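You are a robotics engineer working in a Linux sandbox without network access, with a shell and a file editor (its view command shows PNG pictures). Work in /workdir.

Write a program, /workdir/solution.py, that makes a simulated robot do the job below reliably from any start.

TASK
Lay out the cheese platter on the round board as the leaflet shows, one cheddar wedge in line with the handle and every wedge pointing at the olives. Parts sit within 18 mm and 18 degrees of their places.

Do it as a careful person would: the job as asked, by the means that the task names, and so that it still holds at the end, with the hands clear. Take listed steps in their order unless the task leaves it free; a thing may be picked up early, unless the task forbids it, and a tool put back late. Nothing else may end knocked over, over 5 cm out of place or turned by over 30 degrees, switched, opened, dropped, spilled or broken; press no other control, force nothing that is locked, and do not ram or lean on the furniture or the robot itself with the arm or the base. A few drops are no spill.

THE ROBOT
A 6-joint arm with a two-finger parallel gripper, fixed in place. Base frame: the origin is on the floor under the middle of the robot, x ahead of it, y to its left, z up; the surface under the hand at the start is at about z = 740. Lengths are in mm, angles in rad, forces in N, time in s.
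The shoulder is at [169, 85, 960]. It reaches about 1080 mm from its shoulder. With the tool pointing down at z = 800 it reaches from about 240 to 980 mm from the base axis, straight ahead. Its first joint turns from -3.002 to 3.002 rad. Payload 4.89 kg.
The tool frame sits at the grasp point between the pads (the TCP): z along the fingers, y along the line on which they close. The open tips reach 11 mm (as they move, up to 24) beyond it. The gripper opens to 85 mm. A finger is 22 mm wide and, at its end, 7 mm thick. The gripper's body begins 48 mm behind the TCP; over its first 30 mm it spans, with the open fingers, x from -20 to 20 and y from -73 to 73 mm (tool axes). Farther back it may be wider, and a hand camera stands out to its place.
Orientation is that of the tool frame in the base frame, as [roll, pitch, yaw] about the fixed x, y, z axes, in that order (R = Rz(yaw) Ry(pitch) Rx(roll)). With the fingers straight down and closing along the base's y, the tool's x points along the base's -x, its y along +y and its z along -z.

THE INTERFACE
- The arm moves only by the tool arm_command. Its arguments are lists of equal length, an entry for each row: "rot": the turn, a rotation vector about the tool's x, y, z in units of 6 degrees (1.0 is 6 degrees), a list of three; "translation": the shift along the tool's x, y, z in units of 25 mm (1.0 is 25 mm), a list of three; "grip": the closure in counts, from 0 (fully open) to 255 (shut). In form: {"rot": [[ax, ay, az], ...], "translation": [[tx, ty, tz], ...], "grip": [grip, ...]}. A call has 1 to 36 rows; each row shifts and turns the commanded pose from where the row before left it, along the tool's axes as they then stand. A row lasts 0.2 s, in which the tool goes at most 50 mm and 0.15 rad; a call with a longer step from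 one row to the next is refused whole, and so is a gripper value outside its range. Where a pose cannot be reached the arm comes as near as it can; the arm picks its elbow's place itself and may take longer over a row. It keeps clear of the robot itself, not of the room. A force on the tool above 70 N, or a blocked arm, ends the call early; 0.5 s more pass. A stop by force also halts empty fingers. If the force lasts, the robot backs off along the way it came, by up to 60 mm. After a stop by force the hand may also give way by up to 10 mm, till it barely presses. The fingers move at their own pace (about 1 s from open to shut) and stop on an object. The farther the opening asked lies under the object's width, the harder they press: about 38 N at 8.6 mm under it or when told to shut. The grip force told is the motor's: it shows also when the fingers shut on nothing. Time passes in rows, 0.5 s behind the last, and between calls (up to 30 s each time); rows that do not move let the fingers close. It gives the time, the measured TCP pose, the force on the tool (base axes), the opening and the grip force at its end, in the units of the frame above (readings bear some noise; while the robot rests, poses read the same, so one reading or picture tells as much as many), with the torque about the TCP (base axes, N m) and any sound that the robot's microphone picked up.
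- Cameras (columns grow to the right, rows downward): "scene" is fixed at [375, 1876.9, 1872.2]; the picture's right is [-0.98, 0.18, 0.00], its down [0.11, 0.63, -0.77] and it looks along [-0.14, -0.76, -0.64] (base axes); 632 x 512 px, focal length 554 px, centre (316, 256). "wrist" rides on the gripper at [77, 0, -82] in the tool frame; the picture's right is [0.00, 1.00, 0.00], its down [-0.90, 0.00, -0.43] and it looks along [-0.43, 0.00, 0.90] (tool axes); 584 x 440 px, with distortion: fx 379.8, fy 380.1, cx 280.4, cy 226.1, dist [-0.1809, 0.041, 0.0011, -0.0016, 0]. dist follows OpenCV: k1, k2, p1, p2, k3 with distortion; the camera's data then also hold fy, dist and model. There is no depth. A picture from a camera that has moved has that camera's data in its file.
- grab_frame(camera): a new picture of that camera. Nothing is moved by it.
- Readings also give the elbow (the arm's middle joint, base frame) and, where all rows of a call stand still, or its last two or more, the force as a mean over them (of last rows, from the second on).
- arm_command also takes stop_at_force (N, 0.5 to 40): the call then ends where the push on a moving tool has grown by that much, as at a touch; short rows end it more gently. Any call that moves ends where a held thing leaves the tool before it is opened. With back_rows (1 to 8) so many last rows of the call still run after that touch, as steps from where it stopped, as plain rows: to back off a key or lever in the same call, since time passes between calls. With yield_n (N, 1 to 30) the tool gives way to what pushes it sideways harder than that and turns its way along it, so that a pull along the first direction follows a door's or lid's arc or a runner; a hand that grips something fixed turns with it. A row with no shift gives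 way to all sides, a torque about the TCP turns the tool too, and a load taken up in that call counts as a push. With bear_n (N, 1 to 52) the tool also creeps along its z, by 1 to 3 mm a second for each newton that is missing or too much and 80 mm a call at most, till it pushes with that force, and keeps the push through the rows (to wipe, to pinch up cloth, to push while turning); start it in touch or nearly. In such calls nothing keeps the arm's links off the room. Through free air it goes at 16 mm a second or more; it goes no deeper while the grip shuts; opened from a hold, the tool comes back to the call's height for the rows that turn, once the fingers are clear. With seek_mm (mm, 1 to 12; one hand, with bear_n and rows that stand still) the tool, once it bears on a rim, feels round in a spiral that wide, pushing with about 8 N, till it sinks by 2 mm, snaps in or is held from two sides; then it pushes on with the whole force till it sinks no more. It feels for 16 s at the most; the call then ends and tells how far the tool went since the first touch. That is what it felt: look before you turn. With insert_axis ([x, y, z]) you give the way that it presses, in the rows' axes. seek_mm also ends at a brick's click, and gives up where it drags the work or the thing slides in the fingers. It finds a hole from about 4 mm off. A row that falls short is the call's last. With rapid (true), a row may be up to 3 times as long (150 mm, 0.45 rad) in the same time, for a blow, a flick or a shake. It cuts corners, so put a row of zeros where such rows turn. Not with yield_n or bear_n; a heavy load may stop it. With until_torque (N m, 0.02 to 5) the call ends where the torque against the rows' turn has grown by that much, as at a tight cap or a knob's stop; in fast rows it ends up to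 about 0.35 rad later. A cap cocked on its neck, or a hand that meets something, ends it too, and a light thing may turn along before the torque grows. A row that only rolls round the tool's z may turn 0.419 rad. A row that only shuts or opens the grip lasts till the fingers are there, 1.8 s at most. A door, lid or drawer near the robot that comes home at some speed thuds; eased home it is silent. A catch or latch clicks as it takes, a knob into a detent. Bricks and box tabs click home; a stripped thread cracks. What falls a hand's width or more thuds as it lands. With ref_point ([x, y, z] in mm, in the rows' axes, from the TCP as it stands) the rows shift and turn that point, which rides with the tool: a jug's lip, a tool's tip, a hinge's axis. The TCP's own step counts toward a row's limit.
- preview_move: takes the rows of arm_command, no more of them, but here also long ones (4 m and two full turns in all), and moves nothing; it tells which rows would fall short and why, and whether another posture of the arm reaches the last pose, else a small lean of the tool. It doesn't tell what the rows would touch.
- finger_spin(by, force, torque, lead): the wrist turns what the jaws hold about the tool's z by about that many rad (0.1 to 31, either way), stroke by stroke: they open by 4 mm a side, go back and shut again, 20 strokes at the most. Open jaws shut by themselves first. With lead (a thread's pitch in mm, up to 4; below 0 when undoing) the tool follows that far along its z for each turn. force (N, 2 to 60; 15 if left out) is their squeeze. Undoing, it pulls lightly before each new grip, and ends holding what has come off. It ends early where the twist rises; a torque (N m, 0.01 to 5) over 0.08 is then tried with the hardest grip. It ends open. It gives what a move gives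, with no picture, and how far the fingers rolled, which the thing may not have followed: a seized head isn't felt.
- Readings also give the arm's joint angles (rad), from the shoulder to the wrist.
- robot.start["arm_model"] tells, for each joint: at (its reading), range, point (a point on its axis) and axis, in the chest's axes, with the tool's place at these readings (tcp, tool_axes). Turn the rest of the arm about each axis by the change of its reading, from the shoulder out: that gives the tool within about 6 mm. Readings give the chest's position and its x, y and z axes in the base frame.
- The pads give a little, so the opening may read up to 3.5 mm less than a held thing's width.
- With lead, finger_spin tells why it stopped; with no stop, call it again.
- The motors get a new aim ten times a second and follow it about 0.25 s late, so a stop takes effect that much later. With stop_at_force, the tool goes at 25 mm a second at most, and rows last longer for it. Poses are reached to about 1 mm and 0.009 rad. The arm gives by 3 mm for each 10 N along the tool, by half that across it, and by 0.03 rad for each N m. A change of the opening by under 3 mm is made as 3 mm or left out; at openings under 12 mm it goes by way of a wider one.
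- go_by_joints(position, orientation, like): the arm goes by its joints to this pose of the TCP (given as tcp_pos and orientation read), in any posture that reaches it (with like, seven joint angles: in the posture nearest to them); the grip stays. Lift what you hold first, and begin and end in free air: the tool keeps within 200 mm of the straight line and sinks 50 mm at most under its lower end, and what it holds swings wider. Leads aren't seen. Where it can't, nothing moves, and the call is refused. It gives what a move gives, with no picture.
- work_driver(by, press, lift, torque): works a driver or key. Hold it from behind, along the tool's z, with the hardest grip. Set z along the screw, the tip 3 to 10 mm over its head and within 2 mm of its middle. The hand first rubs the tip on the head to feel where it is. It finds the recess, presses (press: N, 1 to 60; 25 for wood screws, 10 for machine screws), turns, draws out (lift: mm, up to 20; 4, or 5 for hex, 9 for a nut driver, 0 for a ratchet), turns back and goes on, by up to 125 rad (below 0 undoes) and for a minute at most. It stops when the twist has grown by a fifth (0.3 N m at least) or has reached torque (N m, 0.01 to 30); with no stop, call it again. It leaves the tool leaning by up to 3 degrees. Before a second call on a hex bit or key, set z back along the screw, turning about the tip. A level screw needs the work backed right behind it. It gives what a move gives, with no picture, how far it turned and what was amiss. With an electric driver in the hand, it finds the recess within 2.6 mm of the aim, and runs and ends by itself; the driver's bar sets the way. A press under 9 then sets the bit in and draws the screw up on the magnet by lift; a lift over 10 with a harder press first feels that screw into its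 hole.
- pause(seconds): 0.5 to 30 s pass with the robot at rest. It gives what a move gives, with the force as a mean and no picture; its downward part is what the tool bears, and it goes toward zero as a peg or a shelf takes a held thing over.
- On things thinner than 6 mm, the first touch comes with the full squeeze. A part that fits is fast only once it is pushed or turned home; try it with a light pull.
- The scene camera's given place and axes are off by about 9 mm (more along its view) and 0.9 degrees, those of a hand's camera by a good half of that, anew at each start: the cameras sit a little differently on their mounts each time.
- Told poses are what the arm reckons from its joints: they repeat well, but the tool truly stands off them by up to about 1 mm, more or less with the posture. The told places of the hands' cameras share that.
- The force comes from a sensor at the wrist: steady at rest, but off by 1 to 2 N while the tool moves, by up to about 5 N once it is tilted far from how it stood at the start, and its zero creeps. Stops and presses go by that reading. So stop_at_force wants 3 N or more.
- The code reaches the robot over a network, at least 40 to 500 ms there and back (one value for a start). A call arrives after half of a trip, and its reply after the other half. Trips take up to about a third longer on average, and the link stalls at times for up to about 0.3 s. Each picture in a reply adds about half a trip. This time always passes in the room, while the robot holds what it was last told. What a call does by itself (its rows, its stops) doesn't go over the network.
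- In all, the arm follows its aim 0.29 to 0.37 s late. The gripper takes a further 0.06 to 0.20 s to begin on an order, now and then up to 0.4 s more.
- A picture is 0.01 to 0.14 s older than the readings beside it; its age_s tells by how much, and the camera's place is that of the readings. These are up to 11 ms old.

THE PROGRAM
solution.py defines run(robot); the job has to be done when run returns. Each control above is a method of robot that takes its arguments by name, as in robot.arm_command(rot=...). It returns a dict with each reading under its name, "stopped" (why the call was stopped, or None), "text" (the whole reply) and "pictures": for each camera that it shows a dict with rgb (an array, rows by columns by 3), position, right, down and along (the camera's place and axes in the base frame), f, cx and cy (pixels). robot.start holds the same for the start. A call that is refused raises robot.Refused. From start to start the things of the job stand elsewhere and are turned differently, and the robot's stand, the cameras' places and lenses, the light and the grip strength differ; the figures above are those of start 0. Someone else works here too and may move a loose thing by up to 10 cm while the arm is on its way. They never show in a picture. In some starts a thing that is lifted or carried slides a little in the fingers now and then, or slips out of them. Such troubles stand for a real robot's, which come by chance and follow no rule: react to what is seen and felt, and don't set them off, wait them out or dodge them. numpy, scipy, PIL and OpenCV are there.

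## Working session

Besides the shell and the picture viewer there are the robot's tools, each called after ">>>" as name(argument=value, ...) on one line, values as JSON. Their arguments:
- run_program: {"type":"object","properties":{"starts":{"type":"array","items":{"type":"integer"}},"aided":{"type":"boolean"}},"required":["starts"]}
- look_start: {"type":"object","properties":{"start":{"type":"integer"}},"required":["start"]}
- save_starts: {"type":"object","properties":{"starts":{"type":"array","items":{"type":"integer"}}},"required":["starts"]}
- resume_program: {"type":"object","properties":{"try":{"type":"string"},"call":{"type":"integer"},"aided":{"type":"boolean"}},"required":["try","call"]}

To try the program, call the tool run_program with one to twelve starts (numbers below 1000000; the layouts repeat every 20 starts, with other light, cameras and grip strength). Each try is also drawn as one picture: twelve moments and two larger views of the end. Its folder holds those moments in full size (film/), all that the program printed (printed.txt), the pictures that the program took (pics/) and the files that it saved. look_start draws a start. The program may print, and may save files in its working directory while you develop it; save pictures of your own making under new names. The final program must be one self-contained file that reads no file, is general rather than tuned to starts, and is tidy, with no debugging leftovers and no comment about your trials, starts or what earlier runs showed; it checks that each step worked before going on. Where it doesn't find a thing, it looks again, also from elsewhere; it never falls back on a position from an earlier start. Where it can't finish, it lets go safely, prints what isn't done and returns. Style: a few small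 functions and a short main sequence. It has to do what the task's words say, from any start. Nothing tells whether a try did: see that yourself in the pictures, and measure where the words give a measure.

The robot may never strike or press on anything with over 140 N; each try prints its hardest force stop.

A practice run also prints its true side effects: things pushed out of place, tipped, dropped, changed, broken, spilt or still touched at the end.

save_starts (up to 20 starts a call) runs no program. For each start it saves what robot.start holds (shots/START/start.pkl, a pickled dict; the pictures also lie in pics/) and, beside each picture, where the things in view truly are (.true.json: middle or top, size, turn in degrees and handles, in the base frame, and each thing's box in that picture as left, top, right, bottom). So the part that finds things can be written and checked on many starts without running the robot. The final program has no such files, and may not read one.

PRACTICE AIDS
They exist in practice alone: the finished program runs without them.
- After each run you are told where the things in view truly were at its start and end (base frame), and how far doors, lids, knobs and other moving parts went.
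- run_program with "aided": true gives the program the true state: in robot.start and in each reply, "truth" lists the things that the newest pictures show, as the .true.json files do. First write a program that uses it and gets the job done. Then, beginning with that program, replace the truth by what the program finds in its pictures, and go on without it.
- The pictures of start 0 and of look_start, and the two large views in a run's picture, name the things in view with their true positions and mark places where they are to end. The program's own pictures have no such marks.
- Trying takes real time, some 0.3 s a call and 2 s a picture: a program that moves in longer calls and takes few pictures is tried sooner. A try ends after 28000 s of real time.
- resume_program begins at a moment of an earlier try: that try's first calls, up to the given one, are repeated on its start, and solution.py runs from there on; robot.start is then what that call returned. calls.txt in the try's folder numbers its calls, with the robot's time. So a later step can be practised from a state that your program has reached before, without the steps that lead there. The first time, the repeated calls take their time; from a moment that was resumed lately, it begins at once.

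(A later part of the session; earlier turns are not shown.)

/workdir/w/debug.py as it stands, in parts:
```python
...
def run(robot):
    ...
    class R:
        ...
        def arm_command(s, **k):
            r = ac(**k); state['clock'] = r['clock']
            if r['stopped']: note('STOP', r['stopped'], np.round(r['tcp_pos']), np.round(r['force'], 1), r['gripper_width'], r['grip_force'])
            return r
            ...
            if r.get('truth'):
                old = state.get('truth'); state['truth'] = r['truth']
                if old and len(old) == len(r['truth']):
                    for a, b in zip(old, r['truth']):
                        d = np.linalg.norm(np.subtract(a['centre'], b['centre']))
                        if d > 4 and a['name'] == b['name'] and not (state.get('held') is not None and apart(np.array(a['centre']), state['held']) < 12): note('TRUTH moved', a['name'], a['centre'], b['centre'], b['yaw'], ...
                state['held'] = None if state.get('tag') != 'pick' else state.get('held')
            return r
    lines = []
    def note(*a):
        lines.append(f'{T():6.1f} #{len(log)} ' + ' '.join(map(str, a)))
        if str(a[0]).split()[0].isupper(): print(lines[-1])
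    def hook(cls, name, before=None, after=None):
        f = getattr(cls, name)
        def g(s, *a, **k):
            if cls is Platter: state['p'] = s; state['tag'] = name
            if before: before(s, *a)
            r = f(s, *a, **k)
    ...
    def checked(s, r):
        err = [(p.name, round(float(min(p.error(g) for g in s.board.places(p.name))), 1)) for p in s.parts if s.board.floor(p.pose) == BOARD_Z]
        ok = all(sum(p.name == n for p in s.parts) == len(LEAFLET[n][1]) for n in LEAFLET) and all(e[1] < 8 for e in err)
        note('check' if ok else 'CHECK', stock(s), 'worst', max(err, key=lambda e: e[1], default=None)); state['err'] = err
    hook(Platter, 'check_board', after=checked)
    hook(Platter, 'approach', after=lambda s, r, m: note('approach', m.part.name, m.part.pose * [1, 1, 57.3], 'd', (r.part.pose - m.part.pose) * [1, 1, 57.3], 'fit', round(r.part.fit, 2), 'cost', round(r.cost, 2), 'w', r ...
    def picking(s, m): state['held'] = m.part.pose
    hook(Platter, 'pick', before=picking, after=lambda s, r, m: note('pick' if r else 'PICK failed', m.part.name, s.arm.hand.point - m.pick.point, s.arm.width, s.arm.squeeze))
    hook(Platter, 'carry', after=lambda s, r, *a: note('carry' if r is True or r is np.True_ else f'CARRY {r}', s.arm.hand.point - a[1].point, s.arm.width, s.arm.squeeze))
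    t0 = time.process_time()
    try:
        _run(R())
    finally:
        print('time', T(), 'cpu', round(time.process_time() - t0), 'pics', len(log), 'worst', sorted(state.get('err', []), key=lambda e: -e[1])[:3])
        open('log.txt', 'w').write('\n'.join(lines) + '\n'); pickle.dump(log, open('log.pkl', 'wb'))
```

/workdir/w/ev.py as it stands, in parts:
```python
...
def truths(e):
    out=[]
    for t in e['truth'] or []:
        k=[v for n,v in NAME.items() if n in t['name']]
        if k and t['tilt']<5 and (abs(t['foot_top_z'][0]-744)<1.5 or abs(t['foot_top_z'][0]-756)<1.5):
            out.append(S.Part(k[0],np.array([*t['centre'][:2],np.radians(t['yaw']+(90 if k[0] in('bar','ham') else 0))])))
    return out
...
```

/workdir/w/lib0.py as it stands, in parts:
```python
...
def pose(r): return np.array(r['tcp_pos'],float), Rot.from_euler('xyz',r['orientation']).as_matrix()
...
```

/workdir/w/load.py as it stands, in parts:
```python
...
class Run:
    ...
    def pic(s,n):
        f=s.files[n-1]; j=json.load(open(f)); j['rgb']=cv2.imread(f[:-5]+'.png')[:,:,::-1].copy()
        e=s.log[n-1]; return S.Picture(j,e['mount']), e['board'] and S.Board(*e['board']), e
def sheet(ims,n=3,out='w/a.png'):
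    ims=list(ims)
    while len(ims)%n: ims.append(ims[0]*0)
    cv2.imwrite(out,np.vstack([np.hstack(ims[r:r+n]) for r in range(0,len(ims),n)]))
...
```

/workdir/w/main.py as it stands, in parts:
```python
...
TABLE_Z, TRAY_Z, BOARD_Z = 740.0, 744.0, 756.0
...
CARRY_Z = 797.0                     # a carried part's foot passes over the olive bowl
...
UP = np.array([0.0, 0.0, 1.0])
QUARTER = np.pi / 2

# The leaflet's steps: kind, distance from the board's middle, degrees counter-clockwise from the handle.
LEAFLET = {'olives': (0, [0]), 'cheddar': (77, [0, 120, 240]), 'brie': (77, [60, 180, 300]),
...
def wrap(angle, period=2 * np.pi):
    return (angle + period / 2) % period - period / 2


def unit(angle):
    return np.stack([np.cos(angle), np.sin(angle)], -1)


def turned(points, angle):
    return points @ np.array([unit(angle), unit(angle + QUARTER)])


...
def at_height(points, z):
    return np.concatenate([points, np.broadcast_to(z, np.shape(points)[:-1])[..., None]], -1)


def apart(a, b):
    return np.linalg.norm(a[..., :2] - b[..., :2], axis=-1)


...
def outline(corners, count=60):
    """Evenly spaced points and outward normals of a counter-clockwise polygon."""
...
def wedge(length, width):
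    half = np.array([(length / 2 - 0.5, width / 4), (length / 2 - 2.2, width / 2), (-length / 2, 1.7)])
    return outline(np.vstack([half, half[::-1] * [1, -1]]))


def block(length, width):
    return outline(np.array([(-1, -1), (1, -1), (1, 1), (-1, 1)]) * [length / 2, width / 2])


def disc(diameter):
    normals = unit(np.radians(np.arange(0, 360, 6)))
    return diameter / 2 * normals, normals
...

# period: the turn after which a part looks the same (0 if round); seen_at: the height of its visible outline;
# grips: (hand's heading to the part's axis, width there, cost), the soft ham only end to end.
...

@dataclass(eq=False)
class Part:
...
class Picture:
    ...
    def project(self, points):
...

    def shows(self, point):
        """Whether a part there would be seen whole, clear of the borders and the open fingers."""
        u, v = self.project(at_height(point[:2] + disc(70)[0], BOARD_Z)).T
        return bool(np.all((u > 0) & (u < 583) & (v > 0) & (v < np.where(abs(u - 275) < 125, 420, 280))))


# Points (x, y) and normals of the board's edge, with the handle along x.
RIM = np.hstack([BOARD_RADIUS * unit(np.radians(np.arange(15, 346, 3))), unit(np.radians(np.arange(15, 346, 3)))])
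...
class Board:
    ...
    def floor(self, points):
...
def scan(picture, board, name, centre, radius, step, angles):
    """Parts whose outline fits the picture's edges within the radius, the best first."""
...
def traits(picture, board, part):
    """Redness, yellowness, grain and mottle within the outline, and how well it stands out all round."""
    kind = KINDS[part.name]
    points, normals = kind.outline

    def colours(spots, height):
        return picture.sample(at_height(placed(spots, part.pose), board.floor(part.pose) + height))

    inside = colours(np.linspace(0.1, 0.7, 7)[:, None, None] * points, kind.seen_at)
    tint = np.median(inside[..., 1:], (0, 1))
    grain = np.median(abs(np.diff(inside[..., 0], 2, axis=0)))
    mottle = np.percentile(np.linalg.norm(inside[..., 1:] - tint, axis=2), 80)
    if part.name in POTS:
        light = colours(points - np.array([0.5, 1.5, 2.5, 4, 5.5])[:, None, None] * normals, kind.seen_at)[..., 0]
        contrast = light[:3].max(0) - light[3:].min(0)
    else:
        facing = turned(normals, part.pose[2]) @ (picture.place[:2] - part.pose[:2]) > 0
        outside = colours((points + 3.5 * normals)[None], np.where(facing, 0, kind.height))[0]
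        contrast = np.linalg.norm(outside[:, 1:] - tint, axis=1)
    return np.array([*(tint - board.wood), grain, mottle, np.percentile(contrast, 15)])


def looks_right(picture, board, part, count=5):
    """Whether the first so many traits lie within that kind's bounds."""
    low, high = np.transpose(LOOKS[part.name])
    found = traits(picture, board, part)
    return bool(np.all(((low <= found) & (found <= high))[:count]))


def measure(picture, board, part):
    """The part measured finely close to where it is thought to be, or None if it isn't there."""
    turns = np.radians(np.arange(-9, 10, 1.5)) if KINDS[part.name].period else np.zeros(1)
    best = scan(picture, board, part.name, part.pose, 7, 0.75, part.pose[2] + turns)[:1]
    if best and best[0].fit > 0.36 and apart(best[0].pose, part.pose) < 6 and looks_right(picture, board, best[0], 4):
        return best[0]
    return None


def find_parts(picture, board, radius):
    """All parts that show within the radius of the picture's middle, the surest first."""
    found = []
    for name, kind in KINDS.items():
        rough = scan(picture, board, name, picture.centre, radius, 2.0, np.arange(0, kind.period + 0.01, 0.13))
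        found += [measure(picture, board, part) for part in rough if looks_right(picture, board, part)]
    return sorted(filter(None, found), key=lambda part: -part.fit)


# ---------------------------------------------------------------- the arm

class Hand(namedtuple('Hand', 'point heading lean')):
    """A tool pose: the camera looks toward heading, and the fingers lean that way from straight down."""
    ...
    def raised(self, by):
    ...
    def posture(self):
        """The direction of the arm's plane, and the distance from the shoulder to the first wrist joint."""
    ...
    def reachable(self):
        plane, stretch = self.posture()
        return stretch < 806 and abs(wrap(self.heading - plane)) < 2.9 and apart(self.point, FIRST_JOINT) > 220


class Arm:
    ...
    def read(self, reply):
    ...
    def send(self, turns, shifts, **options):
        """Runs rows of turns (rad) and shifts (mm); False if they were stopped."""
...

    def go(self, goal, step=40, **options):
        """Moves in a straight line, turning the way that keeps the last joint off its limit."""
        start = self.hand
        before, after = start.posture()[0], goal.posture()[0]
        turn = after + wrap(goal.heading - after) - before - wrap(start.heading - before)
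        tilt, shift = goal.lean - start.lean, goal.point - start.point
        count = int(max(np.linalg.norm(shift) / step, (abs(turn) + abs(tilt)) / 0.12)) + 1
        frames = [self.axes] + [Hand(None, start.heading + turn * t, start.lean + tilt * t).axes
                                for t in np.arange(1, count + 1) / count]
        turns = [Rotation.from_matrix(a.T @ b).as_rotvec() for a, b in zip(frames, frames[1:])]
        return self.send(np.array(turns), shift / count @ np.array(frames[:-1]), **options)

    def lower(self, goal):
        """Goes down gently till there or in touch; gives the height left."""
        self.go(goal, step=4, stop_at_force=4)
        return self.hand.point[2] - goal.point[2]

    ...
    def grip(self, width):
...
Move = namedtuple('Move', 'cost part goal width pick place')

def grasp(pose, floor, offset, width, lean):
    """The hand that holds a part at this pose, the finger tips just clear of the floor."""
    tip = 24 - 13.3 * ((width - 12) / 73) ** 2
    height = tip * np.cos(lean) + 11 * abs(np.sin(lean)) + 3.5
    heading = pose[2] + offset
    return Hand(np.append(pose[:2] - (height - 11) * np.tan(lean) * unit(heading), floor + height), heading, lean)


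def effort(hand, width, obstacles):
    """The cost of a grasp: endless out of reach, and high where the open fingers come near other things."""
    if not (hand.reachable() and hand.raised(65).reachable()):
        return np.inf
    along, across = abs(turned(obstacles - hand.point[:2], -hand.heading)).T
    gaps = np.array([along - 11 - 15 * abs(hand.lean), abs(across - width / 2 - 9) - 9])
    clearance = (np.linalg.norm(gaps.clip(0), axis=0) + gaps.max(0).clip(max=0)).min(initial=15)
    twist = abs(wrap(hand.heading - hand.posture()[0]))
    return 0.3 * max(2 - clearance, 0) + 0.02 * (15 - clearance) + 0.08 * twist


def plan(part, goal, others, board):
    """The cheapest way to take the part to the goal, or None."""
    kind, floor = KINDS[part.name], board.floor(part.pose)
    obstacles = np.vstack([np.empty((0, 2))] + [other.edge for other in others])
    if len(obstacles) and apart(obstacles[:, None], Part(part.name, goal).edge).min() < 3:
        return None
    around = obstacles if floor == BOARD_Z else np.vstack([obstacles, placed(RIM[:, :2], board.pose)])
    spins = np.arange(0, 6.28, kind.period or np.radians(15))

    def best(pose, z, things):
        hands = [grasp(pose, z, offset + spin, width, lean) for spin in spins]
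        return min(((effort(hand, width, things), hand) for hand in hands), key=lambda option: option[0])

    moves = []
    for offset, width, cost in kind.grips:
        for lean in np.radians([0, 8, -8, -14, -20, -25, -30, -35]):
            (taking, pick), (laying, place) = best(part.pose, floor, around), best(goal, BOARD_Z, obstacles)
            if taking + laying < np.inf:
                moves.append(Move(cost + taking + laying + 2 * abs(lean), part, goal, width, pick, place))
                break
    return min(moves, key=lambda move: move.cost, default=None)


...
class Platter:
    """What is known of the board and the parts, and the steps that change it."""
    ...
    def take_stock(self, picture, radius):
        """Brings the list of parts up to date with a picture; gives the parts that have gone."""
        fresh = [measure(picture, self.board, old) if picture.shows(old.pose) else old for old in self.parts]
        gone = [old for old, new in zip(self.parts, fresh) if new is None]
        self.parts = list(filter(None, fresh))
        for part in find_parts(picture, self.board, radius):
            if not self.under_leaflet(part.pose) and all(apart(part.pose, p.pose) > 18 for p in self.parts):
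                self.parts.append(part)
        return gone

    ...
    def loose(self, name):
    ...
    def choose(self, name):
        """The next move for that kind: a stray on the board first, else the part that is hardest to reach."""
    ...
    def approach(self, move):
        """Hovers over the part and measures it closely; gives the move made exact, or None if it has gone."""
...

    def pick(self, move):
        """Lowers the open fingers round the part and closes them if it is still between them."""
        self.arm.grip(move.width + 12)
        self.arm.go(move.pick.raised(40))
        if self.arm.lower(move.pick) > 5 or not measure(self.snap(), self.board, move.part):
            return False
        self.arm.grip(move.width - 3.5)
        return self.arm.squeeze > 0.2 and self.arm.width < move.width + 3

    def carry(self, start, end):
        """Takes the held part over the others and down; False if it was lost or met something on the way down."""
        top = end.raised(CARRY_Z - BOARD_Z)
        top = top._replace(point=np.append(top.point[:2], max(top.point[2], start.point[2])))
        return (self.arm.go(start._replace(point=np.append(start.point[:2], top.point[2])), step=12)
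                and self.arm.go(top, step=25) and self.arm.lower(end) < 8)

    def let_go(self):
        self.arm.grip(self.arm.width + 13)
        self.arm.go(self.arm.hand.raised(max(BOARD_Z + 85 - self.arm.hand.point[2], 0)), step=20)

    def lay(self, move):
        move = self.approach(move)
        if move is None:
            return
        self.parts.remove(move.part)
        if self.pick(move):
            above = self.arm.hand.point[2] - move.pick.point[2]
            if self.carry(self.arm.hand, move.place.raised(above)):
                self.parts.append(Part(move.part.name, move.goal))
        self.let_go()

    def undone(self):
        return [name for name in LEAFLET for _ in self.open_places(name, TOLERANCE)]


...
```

View /workdir/w/a.png

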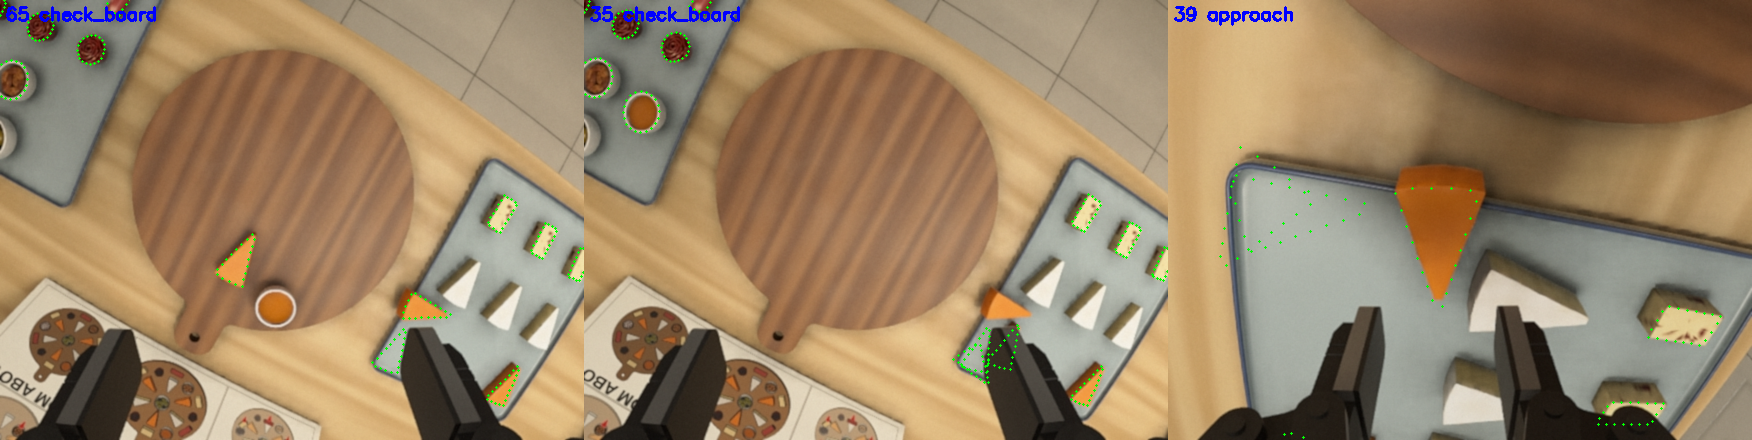

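```bash
cd /workdir; cat > w/ed.py <<'E'
def edit(path,*pairs):
    s=open(path).read()
    for a,b in pairs:
        if isinstance(a,tuple):
            i=s.index(a[0]); j=s.index(a[1],i); s=s[:i]+b+s[j:]
        else:
            assert s.count(a)==1,(s.count(a),a); s=s.replace(a,b)
    open(path,'w').write(s)
E
python3 - <<'E'
import sys; sys.path.insert(0,'w')
from ed import edit
edit('w/main.py',
(("# period: the turn","@dataclass(eq=False)"),'''# period: the turn after which a part looks the same, 0 if round. seen_at: the height of its visible outline.
# grips: cost by the hand's heading to the part's axis (degrees). The soft ham is only taken end to end.
Kind = namedtuple('Kind', 'outline period height seen_at grips')
ACROSS_WEDGE = {0: 0, 180: 0, 15: 0.3, -15: 0.3, 165: 0.3, 195: 0.3}
KINDS = {
    'olives': Kind(disc(54.6), 0, 34, 34, {0: 0}),
    'cheddar': Kind(wedge(62, 35.6), 2 * np.pi, 20, 20, {**ACROSS_WEDGE, 90: 0.8, -90: 0.8, 150: 2, 210: 2}),
    'brie': Kind(wedge(60, 38), 2 * np.pi, 22, 22, ACROSS_WEDGE),
    'honey': Kind(disc(46), 0, 28, 28, {0: 0}),
    'almonds': Kind(disc(46), 0, 28, 28, {0: 0}),
    'cranberries': Kind(disc(46), 0, 28, 28, {0: 0}),
    'rose': Kind(disc(34), 0, 24, 15, {0: 0}),
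    'bar': Kind(block(42, 22), np.pi, 19, 19, {0: 0, 90: 0.3}),
    'ham': Kind(block(52, 21), np.pi, 17, 9, {90: 0})}
POTS = ('olives', 'honey', 'almonds', 'cranberries')

# Bounds on each kind's traits: redness and yellowness beside the board's wood, grain, mottle, contrast, fit.
LOOKS = {
    'olives': [(-0.35, 0.1), (-0.1, 1.0), (0.06, 9), (0, 9), (0.4, 9), (0.4, 1)],
    'cheddar': [(-0.05, 0.45), (0.15, 1.3), (0, 0.06), (0, 0.25), (0.12, 9), (0.46, 1)],
    'brie': [(-0.42, -0.12), (-0.35, -0.08), (0, 0.04), (0, 0.04), (0.01, 9), (0.5, 1)],
    'honey': [(-0.3, 0.5), (-0.25, 1.9), (0, 0.08), (0, 9), (0.15, 9), (0.4, 1)],
    'almonds': [(0.03, 0.38), (0.08, 0.5), (0.08, 9), (0, 9), (0.4, 9), (0.4, 1)],
    'cranberries': [(-0.1, 0.55), (-0.45, -0.05), (0.08, 9), (0, 9), (0.4, 9), (0.4, 1)],
    'rose': [(0.2, 1.0), (-0.25, 0.15), (0.06, 9), (0, 9), (0.2, 9), (0.36, 1)],
    'bar': [(-0.35, -0.04), (-0.14, 0.17), (0, 0.05), (0, 0.12), (0.06, 9), (0.46, 1)],
    'ham': [(0.12, 0.65), (-0.28, 0.03), (0, 0.09), (0, 0.35), (0.15, 9), (0.42, 1)]}


'''),
(("    def shows(self","# Points (x, y)"),'''    def shows(self, part):
        """Whether the part would be seen whole, clear of the borders and of the open fingers."""
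        u, v = self.project(at_height(part.edge, BOARD_Z + 12)).T
        return bool(np.all((abs(u - 292) < 275) & (v > 15) & (v < np.where(abs(u - 275) < 120, 420, 275))))


'''),
("""    \"\"\"Redness, yellowness, grain and mottle within the outline, and how well it stands out all round.\"\"\"""","""    \"\"\"Redness, yellowness, grain and mottle within the outline, its contrast all round, and its fit.\"\"\""""),
("np.percentile(contrast, 15)])","np.percentile(contrast, 15), part.fit])"),
("count=5):","count=6):"),
("best[0].fit > 0.36 and","best[0].fit > 0.33 and"),
(("        rough = scan(","# ----"),'''        for rough in scan(picture, board, name, picture.centre, radius, 2.0, np.arange(0, kind.period + 0.01, 0.13)):
            if rough.fit > 0.8 * LOOKS[name][5][0] and picture.shows(rough) and looks_right(picture, board, rough, 5):
                found.append(measure(picture, board, rough))
    return sorted((part for part in found if part and looks_right(picture, board, part)), key=lambda part: -part.fit)


'''),
("picture.shows(old.pose)","picture.shows(old)"),
("return stretch < 806 and","return stretch < STRETCH and"),
("QUARTER = np.pi / 2\n","QUARTER = np.pi / 2\nSTRETCH = 808.0                     # the most that upper arm and forearm are asked to span\n"),
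("""> 220

""","""> 220

    def drawn_in(self):
        \"\"\"This pose, moved toward the base as far as the arm is too short for it.\"\"\"
        plane, stretch = self.posture()
        return self._replace(point=self.point - max(stretch - STRETCH, 0) * np.append(unit(plane), 0))

"""),
(("    def go(self","    def lower("),'''    def go(self, goal, step=40, **options):
        """Moves straight, turning the way that keeps the last joint off its limit; False if it didn't get there."""
        start = self.hand
        before, after = start.posture()[0], goal.posture()[0]
        turn = after + wrap(goal.heading - after) - before - wrap(start.heading - before)
        tilt, shift = goal.lean - start.lean, goal.point - start.point
        count = int(np.hypot(np.linalg.norm(shift) / step, np.hypot(turn, tilt) / 0.13)) + 1
        path = [Hand(start.point + shift * t, start.heading + turn * t, start.lean + tilt * t).drawn_in()
                for t in np.arange(1, count + 1) / count]
        frames = np.array([self.axes] + [hand.axes for hand in path])
        turns = Rotation.from_matrix(frames[:-1].transpose(0, 2, 1) @ frames[1:]).as_rotvec()
        shifts = np.einsum('ni,nij->nj', np.diff([hand.point for hand in [start] + path], axis=0), frames[:-1])
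        return self.send(turns, shifts, **options) and np.linalg.norm(self.hand.point - goal.point) < 12

'''),
(("def grasp(","def effort("),'''def span(name, offset):
    """The middle and the width of what lies between the pads when the hand heads that way over a part."""
    along, across = turned(outline(KINDS[name].outline[0], 600)[0], -offset).T
    low, high = np.percentile(across[abs(along) <= 11], [0, 100])
    return (low + high) / 2, high - low


def grasp(pose, floor, offset, lean, middle, width):
    """The hand that holds a part at this pose, the finger tips just clear of the floor."""
    tip = 24 - 13.3 * ((width - 12) / 73) ** 2
    height = tip * np.cos(lean) + 11 * abs(np.sin(lean)) + 3.5
    heading = pose[2] + offset
    point = pose[:2] + turned(np.array([(11 - height) * -np.tan(lean), middle]), heading)
    return Hand(np.append(point, floor + height), heading, lean)


'''),
(("    def best(pose","    return min(moves"),'''    def best(pose, z, things):
        hands = [grasp(pose, z, offset + spin, lean, middle, width) for spin in spins]
        return min(((effort(hand, width, things), hand) for hand in hands), key=lambda option: option[0])

    moves = []
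    for offset, cost in zip(np.radians(list(kind.grips)), kind.grips.values()):
        middle, width = span(part.name, offset)
        for lean in np.radians([0, 8, -8, -14, -20, -25, -30, -35, -40]):
            (taking, pick), (laying, place) = best(part.pose, floor, around), best(goal, BOARD_Z, obstacles)
            if taking + laying < np.inf:
                moves.append(Move(cost + taking + laying + 2 * abs(lean), part, goal, width, pick, place))
                break
'''),
(("    def pick(self","    def undone("),'''    def pick(self, move):
        """Lowers the open fingers round the part and closes them; whether they hold it."""
        self.arm.go(move.pick.raised(38))
        if self.arm.lower(move.pick) > 5:
            return False
        self.arm.grip(move.width - 3.8)
        return self.arm.width < move.width + 3 and (self.arm.squeeze > 1.5 or move.part.name == 'ham')

    def carry(self, end):
        """Takes the held part over the others and sets it down; False if it was lost or found no room."""
        start, top = self.arm.hand, max(end.point[2] + CARRY_Z - BOARD_Z, self.arm.hand.point[2])
        return (self.arm.go(start.raised(top - start.point[2]), step=12)
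                and self.arm.go(end.raised(top - end.point[2]), step=25) and self.arm.lower(end) < 15)

    def let_go(self, opening):
        self.arm.grip(opening)
        self.arm.go(self.arm.hand.raised(max(BOARD_Z + 85 - self.arm.hand.point[2], 0)), step=20)

    def lay(self, move):
        """Takes a part to its place, or back to where it lay if it can't be set down there."""
        move = self.approach(move)
        if move is None:
            return
        if self.pick(move):
            source = self.arm.hand
            if self.carry(move.place.raised(source.point[2] - move.pick.point[2])):
                move.part.pose = move.goal
            elif self.arm.squeeze > 1.5 and not self.carry(source):
                self.arm.lower(self.arm.hand.raised(source.point[2] - self.arm.hand.point[2]))
        self.let_go(move.width + 11)

'''),
)
edit('w/debug.py',
("if str(a[0]).split()[0].isupper(): print(lines[-1])","if str(a[0]).split()[0].isupper(): loud.append(lines[-1][:170])"),
("    lines = []\n","    lines = []; loud = []\n"),
("        print('time'","        print('\\n'.join(loud[:7]), len(loud), 'events')\n        print('time'"),
("s.arm.hand.point - a[1].point","s.arm.hand.point - a[0].point"),
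("r['stopped'], np.round","r['stopped'][:70], np.round"),
)
E
cat > w/t9.py <<'E'
from load import *
from ev import truths
for i in range(20):
    f=glob.glob(f'shots/{i}/**/*scene*.true.json',recursive=True)[0]; t=json.load(open(f)); t=t if isinstance(t,list) else t.get('things',t)
    h=np.radians(t[0]['yaw']+90); b=S.Board(np.r_[np.array(t[0]['centre'][:2])-28.5*S.unit(h),h],None)
    P=S.Platter.__new__(S.Platter); P.board=b; P.parts=truths(dict(truth=t)); out=[]
    for name in S.LEAFLET:
        while (m:=P.choose(name)):
            if m.cost>.75: out.append(f"{name[:3]} c{m.cost:.1f} l{np.degrees(m.pick.lean):.0f} o{np.degrees(S.wrap(m.pick.heading-m.part.pose[2])):.0f} w{m.width:.1f}")
            m.part.pose=m.goal
    print(i,len(P.parts),[p.name for n in S.LEAFLET for p in P.loose(n)],out)
E
export OMP_NUM_THREADS=1 OPENBLAS_NUM_THREADS=1; time python3 w/t9.py
python3 - <<'E'
import sys; sys.path.insert(0,'w')
from load import *
import time
r=Run('23')
for n in(8,9,12,65,245):
    p,b,e=r.pic(n); t=time.time(); F=S.find_parts(p,b,260); print(n,round(time.time()-t,1),[(q.name[:3],round(q.fit,2)) for q in F])
E
```

```text
0 15 [] []
1 15 [] ['che c1.3 l-20 o-165 w27.2']
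2 15 [] ['che c1.3 l-20 o-165 w27.2']
3 15 ['cheddar'] ['che c1.2 l-25 o-180 w25.9', 'bri c1.1 l-25 o-180 w27.9']
4 15 [] []
5 15 [] []
6 15 [] []
7 15 [] []
8 15 [] []
9 15 [] []
10 15 [] ['che c1.0 l-20 o-180 w25.9']
11 15 [] []
12 15 [] ['che c1.5 l-25 o-165 w27.2']
13 15 [] []
14 15 [] []
15 15 [] []
16 15 [] []
17 15 [] []
18 15 [] ['che c1.2 l-25 o-180 w25.9']
19 15 [] []
8 2.9 [('che', np.float32(0.76)), ('che', np.float32(0.73)), ('che', np.float32(0.68)), ('bri', np.float32(0.65)), ('bri', np.float32(0.63)), ('bar', np.float32(0.62)), ('bri', np.float32(0.62)), ('bar', np.float32(0.61)), ('bar', np.float32(0.58))]
9 2.6 [('hon', np.float32(0.65)), ('alm', np.float32(0.63)), ('oli', np.float32(0.63)), ('cra', np.float32(0.63)), ('ham', np.float32(0.59)), ('ham', np.float32(0.56)), ('ham', np.float32(0.56)), ('ros', np.float32(0.54)), ('ros', np.float32(0.52)), ('ros', np.float32(0.5))]
12 2.5 []
65 2.6 [('che', np.float32(0.68))]
245 2.9 [('che', np.float32(0.68)), ('alm', np.float32(0.64)), ('bar', np.float32(0.62)), ('bar', np.float32(0.61)), ('cra', np.float32(0.6)), ('bar', np.float32(0.59)), ('ros', np.float32(0.44)), ('ros', np.float32(0.4))]
real	0m10.984s
user	0m10.280s
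sys	0m0.621s
```

```bash
cd /workdir; sed -i 's/(11 - height) \* -np.tan(lean)/(11 - height) * np.tan(lean)/' w/main.py; export OMP_NUM_THREADS=1 OPENBLAS_NUM_THREADS=1; python3 w/t9.py | grep -v '\[\] \[\]'
python3 - <<'E'
import sys; sys.path.insert(0,'w')
from load import *
r=Run('23')
p,b,e=r.pic(65)
for q in S.scan(p,b,'honey',p.centre,260,2.,np.zeros(1))[:3]:
    m=S.measure(p,b,q); print(q,p.shows(q),S.traits(p,b,q),m,m and S.traits(p,b,m))
E
```

```text
1 15 [] ['che c1.1 l-14 o-165 w27.2']
2 15 [] ['che c1.2 l-25 o-180 w25.9']
3 15 [] ['che c1.8 l-35 o-165 w27.2', 'che c1.0 l-20 o-180 w25.9', 'bri c0.9 l-20 o-180 w27.9']
10 15 [] ['che c1.0 l-20 o-180 w25.9']
12 15 [] ['che c1.3 l-20 o-165 w27.2']
18 15 [] ['che c1.0 l-20 o-180 w25.9']
Part(name='honey', pose=array([ 867.916, -212.74 ,    0.   ]), fit=np.float32(0.55983114)) True [ 0.245  0.964  0.018  0.218 -0.301  0.56 ] Part(name='honey', pose=array([ 871.666, -214.24 ,    0.   ]), fit=np.float32(0.63057536)) [0.249 0.99  0.017 0.178 0.602 0.631]
Part(name='honey', pose=array([845.916, -32.74 ,   0.   ]), fit=np.float32(0.32142305)) True [-0.146 -0.023  0.008  0.013 -0.118  0.321] Part(name='honey', pose=array([845.166, -33.49 ,   0.   ]), fit=np.float32(0.36282253)) [-0.146 -0.021  0.007  0.013 -0.093  0.363]
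Part(name='honey', pose=array([ 615.916, -300.74 ,    0.   ]), fit=np.float32(0.3005439)) True [-0.107  0.071  0.006  0.012 -0.057  0.301] Part(name='honey', pose=array([ 615.166, -299.99 ,    0.   ]), fit=np.float32(0.3694746)) [-0.106  0.072  0.006  0.013 -0.059  0.369]
```

```bash
cd /workdir; python3 - <<'E'
import sys; sys.path.insert(0,'w')
from ed import edit
edit('w/main.py',
(("LOOKS = {","@dataclass(eq"),'''LOOKS = {
    'olives': [(-0.35, 0.1), (-0.1, 1.0), (0.06, 9), (0, 9), (0.4, 9), (0.46, 1)],
    'cheddar': [(-0.05, 0.45), (0.15, 1.3), (0, 0.06), (0, 0.25), (0.12, 9), (0.48, 1)],
    'brie': [(-0.42, -0.12), (-0.35, -0.08), (0, 0.04), (0, 0.04), (0.01, 9), (0.5, 1)],
    'honey': [(-0.3, 0.5), (-0.25, 1.9), (0, 0.08), (0, 9), (0.1, 9), (0.48, 1)],
    'almonds': [(0.03, 0.38), (0.08, 0.5), (0.08, 9), (0, 9), (0.4, 9), (0.46, 1)],
    'cranberries': [(-0.1, 0.55), (-0.45, -0.05), (0.08, 9), (0, 9), (0.4, 9), (0.46, 1)],
    'rose': [(0.2, 1.0), (-0.25, 0.15), (0.06, 9), (0, 9), (0.2, 9), (0.36, 1)],
    'bar': [(-0.35, -0.04), (-0.14, 0.17), (0, 0.05), (0, 0.12), (0.06, 9), (0.48, 1)],
    'ham': [(0.12, 0.65), (-0.28, 0.03), (0, 0.09), (0, 0.35), (0.15, 9), (0.4, 1)]}


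'''),
(("def looks_right","# ---------------------------------------------------------------- the arm"),'''def looks_right(picture, board, part, lenient=False):
    """Whether the traits lie within that kind's bounds; leniently, with any contrast and a poorer fit."""
    low, high = np.transpose(LOOKS[part.name])
    if lenient:
        low[-2:] = -np.inf, 0.85 * low[-1]
    if part.fit < low[-1]:
        return False
    found = traits(picture, board, part)
    return bool(np.all((low <= found) & (found <= high)))


def measure(picture, board, part):
    """The part measured finely close to where it is thought to be, or None if it isn't there."""
    turns = np.radians(np.arange(-9, 10, 1.5)) if KINDS[part.name].period else np.zeros(1)
    for best in scan(picture, board, part.name, part.pose, 8, 0.75, part.pose[2] + turns)[:1]:
        if apart(best.pose, part.pose) < 7 and looks_right(picture, board, best, lenient=True):
            return best
    return None


def find_parts(picture, board, radius):
    """All parts that show within the radius of the picture's middle, the surest first."""
    found = [measure(picture, board, rough) for name, kind in KINDS.items()
             for rough in scan(picture, board, name, picture.centre, radius, 2.0, np.arange(0, kind.period + 0.01, 0.13))
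             if looks_right(picture, board, rough, lenient=True) and picture.shows(rough)]
    return sorted((part for part in found if part and looks_right(picture, board, part)), key=lambda part: -part.fit)


'''))
E
export OMP_NUM_THREADS=1 OPENBLAS_NUM_THREADS=1
python3 - <<'E'
import sys; sys.path.insert(0,'w')
from load import *
import time
r=Run('23')
for n in(8,9,12,65,245):
    p,b,e=r.pic(n); t=time.time(); F=S.find_parts(p,b,260); print(n,round(time.time()-t,1),' '.join(f'{q.name[:3]}{q.fit:.2f}' for q in F))
E
cat w/main.py w/debug.py > solution.py
```

```text
8 2.4 che0.76 che0.73 che0.68 bri0.65 bri0.63 bar0.62 bri0.62 bar0.61 bar0.58
9 2.0 hon0.65 alm0.63 oli0.63 cra0.63 ham0.59 ham0.56 ham0.56 ros0.54 ros0.52 ros0.50
12 1.9 
65 1.9 che0.68 hon0.63
245 2.0 che0.68 alm0.64 hon0.63 bar0.62 bar0.61 cra0.60 bar0.59 ros0.44
```

>>> run_program(starts=[23,28], aided=true)

```text
start 23: the program ran to its end; ended at 628 s after 255 calls; force stops 0; side effects: none; picture: runs/015_start23/film.png
truly, at the start (base frame, mm): round board middle [770.0, -205.0, 748.0], turned -135.0 degrees; small olive bowl middle [585.0, -491.0, 761.0], turned -133.0 degrees; thick cheddar wedge middle [1085.0, 58.0, 754.0], turned -43.0 degrees; thick brie wedge middle [1013.0, 124.0, 755.0], turned -40.0 degrees; cranberry cheese bar middle [943.0, 189.0, 753.0], turned -128.0 degrees; ham roll middle [475.0, -289.0, 753.0], turned -136.0 degrees; honey pot middle [590.0, -395.0, 758.0], turned -133.0 degrees; salami rose middle [529.0, -339.0, 756.0], turned -133.0 degrees; thick cheddar wedge middle [1035.0, 3.0, 754.0], turned -39.0 degrees; thick brie wedge middle [963.0, 70.0, 755.0], turned -43.0 degrees; cranberry cheese bar middle [893.0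, 134.0, 753.0], turned -132.0 degrees; ham roll middle [425.0, -343.0, 753.0], turned -133.0 degrees; almond pot middle [531.0, -441.0, 758.0], turned -133.0 degrees; salami rose middle [479.0, -393.0, 756.0], turned -83.0 degrees; thick cheddar wedge middle [985.0, -51.0, 754.0], turned -35.0 degrees; thick brie wedge middle [913.0, 15.0, 755.0], turned -46.0 degrees
truly, at the end (base frame, mm): round board middle [770.0, -205.0, 748.0], turned -135.0 degrees; small olive bowl middle [751.0, -184.0, 773.0], turned -116.0 degrees; thick cheddar wedge middle [772.0, -108.0, 766.0], turned 79.0 degrees; thick brie wedge middle [696.0, -128.0, 767.0], turned 135.0 degrees; cranberry cheese bar middle [616.0, -219.0, 765.0], turned -165.0 degrees; ham roll middle [715.0, -321.0, 765.0], turned -105.0 degrees; honey pot middle [870.0, -214.0, 770.0], turned -134.0 degrees; salami rose middle [781.0, -303.0, 768.0], turned -87.0 degrees; thick cheddar wedge middle [676.0, -203.0, 766.0], turned -165.0 degrees; thick brie wedge middle [824.0, -163.0, 767.0], turned 17.0 degrees; cranberry cheese bar middle [851.0, -281.0, 765.0], turned -45.0 degrees; ham roll middle [887.0, -146.0, 765.0], turned 15.0 degrees; almond pot middle [719.0, -62.0, 770.0], turned -41.0 degrees; salami rose middle [837.0, -94.0, 768.0], turned -66.0 degrees; thick cheddar wedge middle [807.0, -237.0, 766.0], turned -45.0 degrees; thick brie wedge middle [731.0, -257.0, 767.0], turned -104.0 degrees
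solution.py:234: RuntimeWarning: invalid value encountered in divide
  errors.append(((pixels - model) * turned(along, QUARTER)).sum(1) / np.linalg.norm(along, axis=1))
The platter is laid out.
  50.5 #10 TRUTH moved small olive bowl [585.0, -491.0, 761.0] [602.0, -466.0, 761.0] -132.0 0
  50.5 #10 LOST at hover olives [ 586.9 -488.9    0. ]
  54.3 #11 CHECK oli0 che3 bri3 hon1 alm1 cra1 ros3 bar3 ham3 worst None
  59.6 #12 SURVEY [983.1  51.1] oli0 che3 bri3 hon1 alm1 cra1 ros3 bar3 ham3
  68.0 #13 SURVEY [ 519.2 -418.4] oli1 che3 bri3 hon1 alm1 cra1 ros3 bar3 ham3
 525.7 #44 STOP stopped in row 11: the force on the tool changed by as much as was ask [787. -47. 782.] [-0.4  0.1  0.2] 41.5 11.3
 621.8 #50 STOP stopped in row 11: the held thing left the tool; the commanded pose is [ 886. -146.  780.] [0.3 0.  0.6] 48.8 1.7 7 events
time 628.0 cpu 83 pics 51 worst [('rose', 6.6), ('cheddar', 4.5), ('bar', 3.8)]

start 28: the program ran to its end; ended at 617 s after 255 calls; force stops 0; side effects: none; picture: runs/015_start28/film.png
truly, at the start (base frame, mm): round board middle [489.0, 250.0, 748.0], turned -90.0 degrees; small olive bowl middle [562.0, -56.0, 761.0], turned -82.0 degrees; thick cheddar wedge middle [536.0, 654.0, 754.0], turned -2.0 degrees; thick brie wedge middle [438.0, 656.0, 755.0], turned 1.0 degrees; cranberry cheese bar middle [343.0, 659.0, 753.0], turned -87.0 degrees; ham roll middle [335.0, -15.0, 753.0], turned -85.0 degrees; honey pot middle [490.0, 8.0, 758.0], turned -82.0 degrees; salami rose middle [408.0, -4.0, 756.0], turned -82.0 degrees; thick cheddar wedge middle [534.0, 580.0, 754.0], turned 2.0 degrees; thick brie wedge middle [436.0, 582.0, 755.0], turned -2.0 degrees; cranberry cheese bar middle [341.0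, 585.0, 753.0], turned -91.0 degrees; ham roll middle [346.0, -88.0, 753.0], turned -82.0 degrees; almond pot middle [489.0, -67.0, 758.0], turned -82.0 degrees; salami rose middle [419.0, -77.0, 756.0], turned -32.0 degrees; thick cheddar wedge middle [532.0, 506.0, 754.0], turned 6.0 degrees; thick brie wedge middle [434.0, 508.0, 755.0], turned -5.0 degrees
truly, at the end (base frame, mm): round board middle [489.0, 250.0, 748.0], turned -90.0 degrees; small olive bowl middle [461.0, 249.0, 773.0], turned -52.0 degrees; thick cheddar wedge middle [539.0, 249.0, 766.0], turned -1.0 degrees; thick brie wedge middle [502.0, 316.0, 767.0], turned 61.0 degrees; cranberry cheese bar middle [391.0, 371.0, 765.0], turned -60.0 degrees; ham roll middle [533.0, 372.0, 765.0], turned 60.0 degrees; honey pot middle [570.0, 311.0, 770.0], turned -37.0 degrees; salami rose middle [461.0, 374.0, 768.0], turned -36.0 degrees; thick cheddar wedge middle [424.0, 315.0, 766.0], turned 119.0 degrees; thick brie wedge middle [387.0, 250.0, 767.0], turned 180.0 degrees; cranberry cheese bar middle [391.0, 131.0, 765.0], turned -120.0 degrees; ham roll middle [532.0, 128.0, 765.0], turned -60.0 degrees; almond pot middle [355.0, 311.0, 770.0], turned 8.0 degrees; salami rose middle [567.0, 185.0, 768.0], turned 43.0 degrees; thick cheddar wedge middle [424.0, 184.0, 766.0], turned -120.0 degrees; thick brie wedge middle [500.0, 185.0, 767.0], turned -62.0 degrees
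The platter is laid out.
  77.4 #13 CHECK oli1 che3 bri3 hon1 alm0 cra1 ros3 bar3 ham3 worst ('olives', 0.2)
 105.0 #15 CHECK oli1 che3 bri3 hon1 alm0 cra1 ros3 bar3 ham3 worst ('cheddar', 1.8)
 133.9 #17 CHECK oli1 che3 bri3 hon1 alm0 cra1 ros3 bar3 ham3 worst ('cheddar', 2.5)
 164.5 #19 CHECK oli1 che3 bri3 hon1 alm0 cra1 ros3 bar3 ham3 worst ('cheddar', 3.4)
 191.6 #21 CHECK oli1 che3 bri3 hon1 alm0 cra1 ros3 bar3 ham3 worst ('cheddar', 3.0)
 223.6 #23 CHECK oli1 che3 bri3 hon1 alm0 cra1 ros3 bar3 ham3 worst ('cheddar', 2.9)
 252.5 #25 CHECK oli1 che3 bri3 hon1 alm0 cra1 ros3 bar3 ham3 worst ('cheddar', 3.0) 10 events
time 616.6 cpu 82 pics 51 worst [('cheddar', 3.5), ('rose', 3.3), ('rose', 3.3)]
```

```bash
cd /workdir; grep -vE " check | survey " runs/015_start23/log.txt | cut -c1-170; grep -E "pick|carry" runs/015_start28/log.txt | tail -8; python3 - <<'E'
import sys; sys.path.insert(0,'w')
from load import *
r=Run('28'); a=Run('23'); ims=[]
for q,n in((a,51),(r,51),(r,9)):
    p,b,e=q.pic(n); ims.append(p.shot['rgb'][:,:,::-1])
sheet(ims)
p,b,e=r.pic(9)
for q in S.scan(p,b,'almonds',np.array([489,-67.]),20,2.,np.zeros(1))[:2]:
    m=S.measure(p,b,q); print(q,p.shows(q),S.traits(p,b,q),m,m and S.traits(p,b,m))
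E
```

```text
   7.2 #2 found [ 759.4 -192.    -0.8]
  30.7 #7 calibrated [ 751.2 -183.6  -44.7] [ 4.8 -8.8 -2.   0.2  0.2 -0.2] [30.2 31. ]
  50.5 #10 TRUTH moved small olive bowl [585.0, -491.0, 761.0] [602.0, -466.0, 761.0] -132.0 0
  50.5 #10 LOST at hover olives [ 586.9 -488.9    0. ]
  54.3 #11 CHECK oli0 che3 bri3 hon1 alm1 cra1 ros3 bar3 ham3 worst None
  59.6 #12 SURVEY [983.1  51.1] oli0 che3 bri3 hon1 alm1 cra1 ros3 bar3 ham3
  68.0 #13 SURVEY [ 519.2 -418.4] oli1 che3 bri3 hon1 alm1 cra1 ros3 bar3 ham3
  73.2 #14 approach olives [ 603.8 -463.5    0. ] d [0. 0. 0.] fit 0.49 cost 0.01 w 54.58504477435539 lean 0 604
  79.6 #14 pick olives [ 0.3 -0.1  0. ] 54.4 13.4
  87.8 #14 carry [ 0.3 -0.6  0.6] 54.4 13.7
 102.9 #16 approach cheddar [1085.8   59.4  318.8] d [-0.8 -2.2  0. ] fit 0.55 cost 1.86 w 27.16922052702708 lean -35 802
 109.4 #16 pick cheddar [ 0.3  0.2 -0.2] 25.6 8.6
 122.3 #16 carry [ 0.2 -0.4  0.3] 25.6 8.5
 137.8 #18 approach cheddar [1035.8    4.9  321.8] d [-0.8 -2.2  0. ] fit 0.58 cost 0.96 w 25.900963836224168 lean -20 801
 144.2 #18 pick cheddar [0.5 0.7 1. ] 25.9 15.6
 154.6 #18 carry [-0.2  0.4 -0.4] 25.9 14.9
 166.8 #20 approach cheddar [985.8 -49.8 326.3] d [0.8 1.5 0. ] fit 0.6 cost 0.34 w 25.900963836224168 lean 8 789
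 173.0 #20 pick cheddar [-0.3  0.4 -0.1] 25.6 11.0
 180.9 #20 carry [-0.1  0.6  0.2] 25.6 11.3
 195.4 #22 approach brie [1013.3  125.4  320.3] d [-0.8 -1.5  0. ] fit 0.46 cost 0.92 w 27.855494177510526 lean -20 796
 202.0 #22 pick brie [ 0.3 -0.1  0.3] 26.4 8.0
 213.6 #22 carry [-0.1  0.4  0. ] 26.4 7.9
 226.4 #24 approach brie [963.8  70.9 317.3] d [1.5 0.8 0. ] fit 0.49 cost 0.11 w 27.855494177510526 lean 0 800
 232.6 #24 pick brie [ 0. -0.  0.] 26.8 9.9
 241.0 #24 carry [-0.5  0.2  0.1] 26.8 9.0
 253.6 #26 approach brie [913.8  16.2 314.4] d [1.5 0.8 0. ] fit 0.47 cost 0.15 w 27.855494177510526 lean 0 747
 260.1 #26 pick brie [-0.5 -0.6 -0.3] 26.8 8.3
 268.7 #26 carry [-0.3 -0.2  0.2] 26.8 9.4
 281.8 #28 approach honey [ 592.4 -395.9    0. ] d [-0.8  3.8  0. ] fit 0.54 cost 0.14 w 45.98740035934703 lean 0 549
 288.0 #28 pick honey [ 0.8 -0.3  1.1] 45.1 8.6
 296.2 #28 carry [0.1 0.1 0.4] 45.1 8.4
 309.6 #30 approach almonds [ 532.9 -440.2    0. ] d [0.8 0.  0. ] fit 0.55 cost 0.07 w 45.98740035934703 lean 0 535
 315.7 #30 pick almonds [-0.5 -0.1 -0. ] 44.9 5.6
 325.6 #30 carry [0.1 0.8 0.2] 44.9 5.3
 339.5 #32 approach cranberries [ 491.7 -502.9    0. ] d [0.  0.8 0. ] fit 0.53 cost 0.01 w 45.98740035934703 lean 0 551
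 345.7 #32 pick cranberries [-0.4 -0.4  1.1] 45.1 8.4
 353.8 #32 carry [ 0.7 -0.4  0. ] 45.1 8.7
 367.6 #34 approach rose [ 428.9 -447.7    0. ] d [2.2 0.8 0. ] fit 0.43 cost 0.07 w 33.99068722212607 lean 0 468
 373.9 #34 pick rose [ 0.7  0.7 -0.2] 34.0 17.2
 382.8 #34 carry [ 0.  -0.2  0.2] 33.6 16.3
 395.8 #36 approach rose [ 529.7 -340.7    0. ] d [3.  1.5 0. ] fit 0.42 cost 0.05 w 33.99068722212607 lean 0 469
 402.2 #36 pick rose [ 0.3 -0.  -0.1] 34.0 17.2
 410.2 #36 carry [ 0.3 -0.  -0.2] 34.0 17.6
 423.4 #38 approach rose [ 478.9 -392.4    0. ] d [3. 0. 0.] fit 0.43 cost 0.04 w 33.99068722212607 lean 0 463
 429.8 #38 pick rose [ 0.3 -0.3  0.4] 33.6 17.3
 439.2 #38 carry [0.3 1.  0.1] 33.6 17.6
 452.1 #40 approach bar [942.5 189.4 143. ] d [3.  1.5 0. ] fit 0.53 cost 0.33 w 22.0 lean 0 798
 458.2 #40 pick bar [0.2 0.1 1.1] 21.6 14.4
 468.2 #40 carry [0.  0.5 0.8] 21.6 13.5
 482.3 #42 approach bar [891.8 136.4 138.5] d [3. 0. 0.] fit 0.52 cost 0.41 w 22.0 lean 0 737
 488.5 #42 pick bar [ 0.  -0.3 -0.4] 21.6 12.7
 498.3 #42 carry [0.  0.  0.2] 21.6 13.1
 511.9 #44 approach bar [841.8  81.7 135.6] d [1.5 0.  0. ] fit 0.51 cost 0.66 w 42.0 lean 0 678
 518.2 #44 pick bar [-0.3 -0.1  0.4] 41.5 10.9
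 525.7 #44 STOP stopped in row 11: the force on the tool changed by as much as was ask [787. -47. 782.] [-0.4  0.1  0.2] 41.5 11.3
 525.7 #44 carry [0.2 0.9 0.1] 41.5 11.3
 542.1 #46 approach ham [ 373.7 -395.7  140. ] d [ 3.  -1.5  1.5] fit 0.39 cost 0.3 w 52.0 lean 0 393
 548.5 #46 pick ham [-0.4  0.3  1.1] 47.5 1.8
 558.1 #46 carry [ 0.1 -0.4  0.5] 47.5 1.6
 573.2 #48 approach ham [ 473.7 -285.7  134.1] d [ 3.8 -3.   1.5] fit 0.41 cost 0.43 w 52.0 lean 0 393
 579.5 #48 pick ham [-0.1  0.1  0.1] 48.8 1.1
 587.4 #48 carry [-0.1 -0.7  0.8] 48.8 0.7
 603.9 #50 approach ham [ 423.7 -340.9  137.1] d [ 3.  -2.2  1.5] fit 0.41 cost 0.45 w 52.0 lean 0 387
 610.2 #50 pick ham [0.1 0.3 0.5] 48.8 2.0
 621.8 #50 STOP stopped in row 11: the held thing left the tool; the commanded pose is [ 886. -146.  780.] [0.3 0.  0.6] 48.8 1.7
 621.8 #50 carry [-0.2 -0.3 -0.1] 48.8 1.7
 506.6 #44 pick bar [0.4 0.3 0.5] 21.6 15.4
 516.2 #44 carry [-0.5 -0.2  0. ] 21.6 14.7
 537.8 #46 pick ham [0.3 0.5 0.9] 48.7 1.6
 547.5 #46 carry [-0.1  0.2  0.4] 48.7 0.7
 568.6 #48 pick ham [0.4 0.  0.6] 48.7 1.6
 576.6 #48 carry [-0.3  0.3  0.6] 48.7 0.9
 599.5 #50 pick ham [ 1.  -0.   0.2] 48.7 1.6
 610.4 #50 carry [0.2 0.1 0.2] 48.7 1.1
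```

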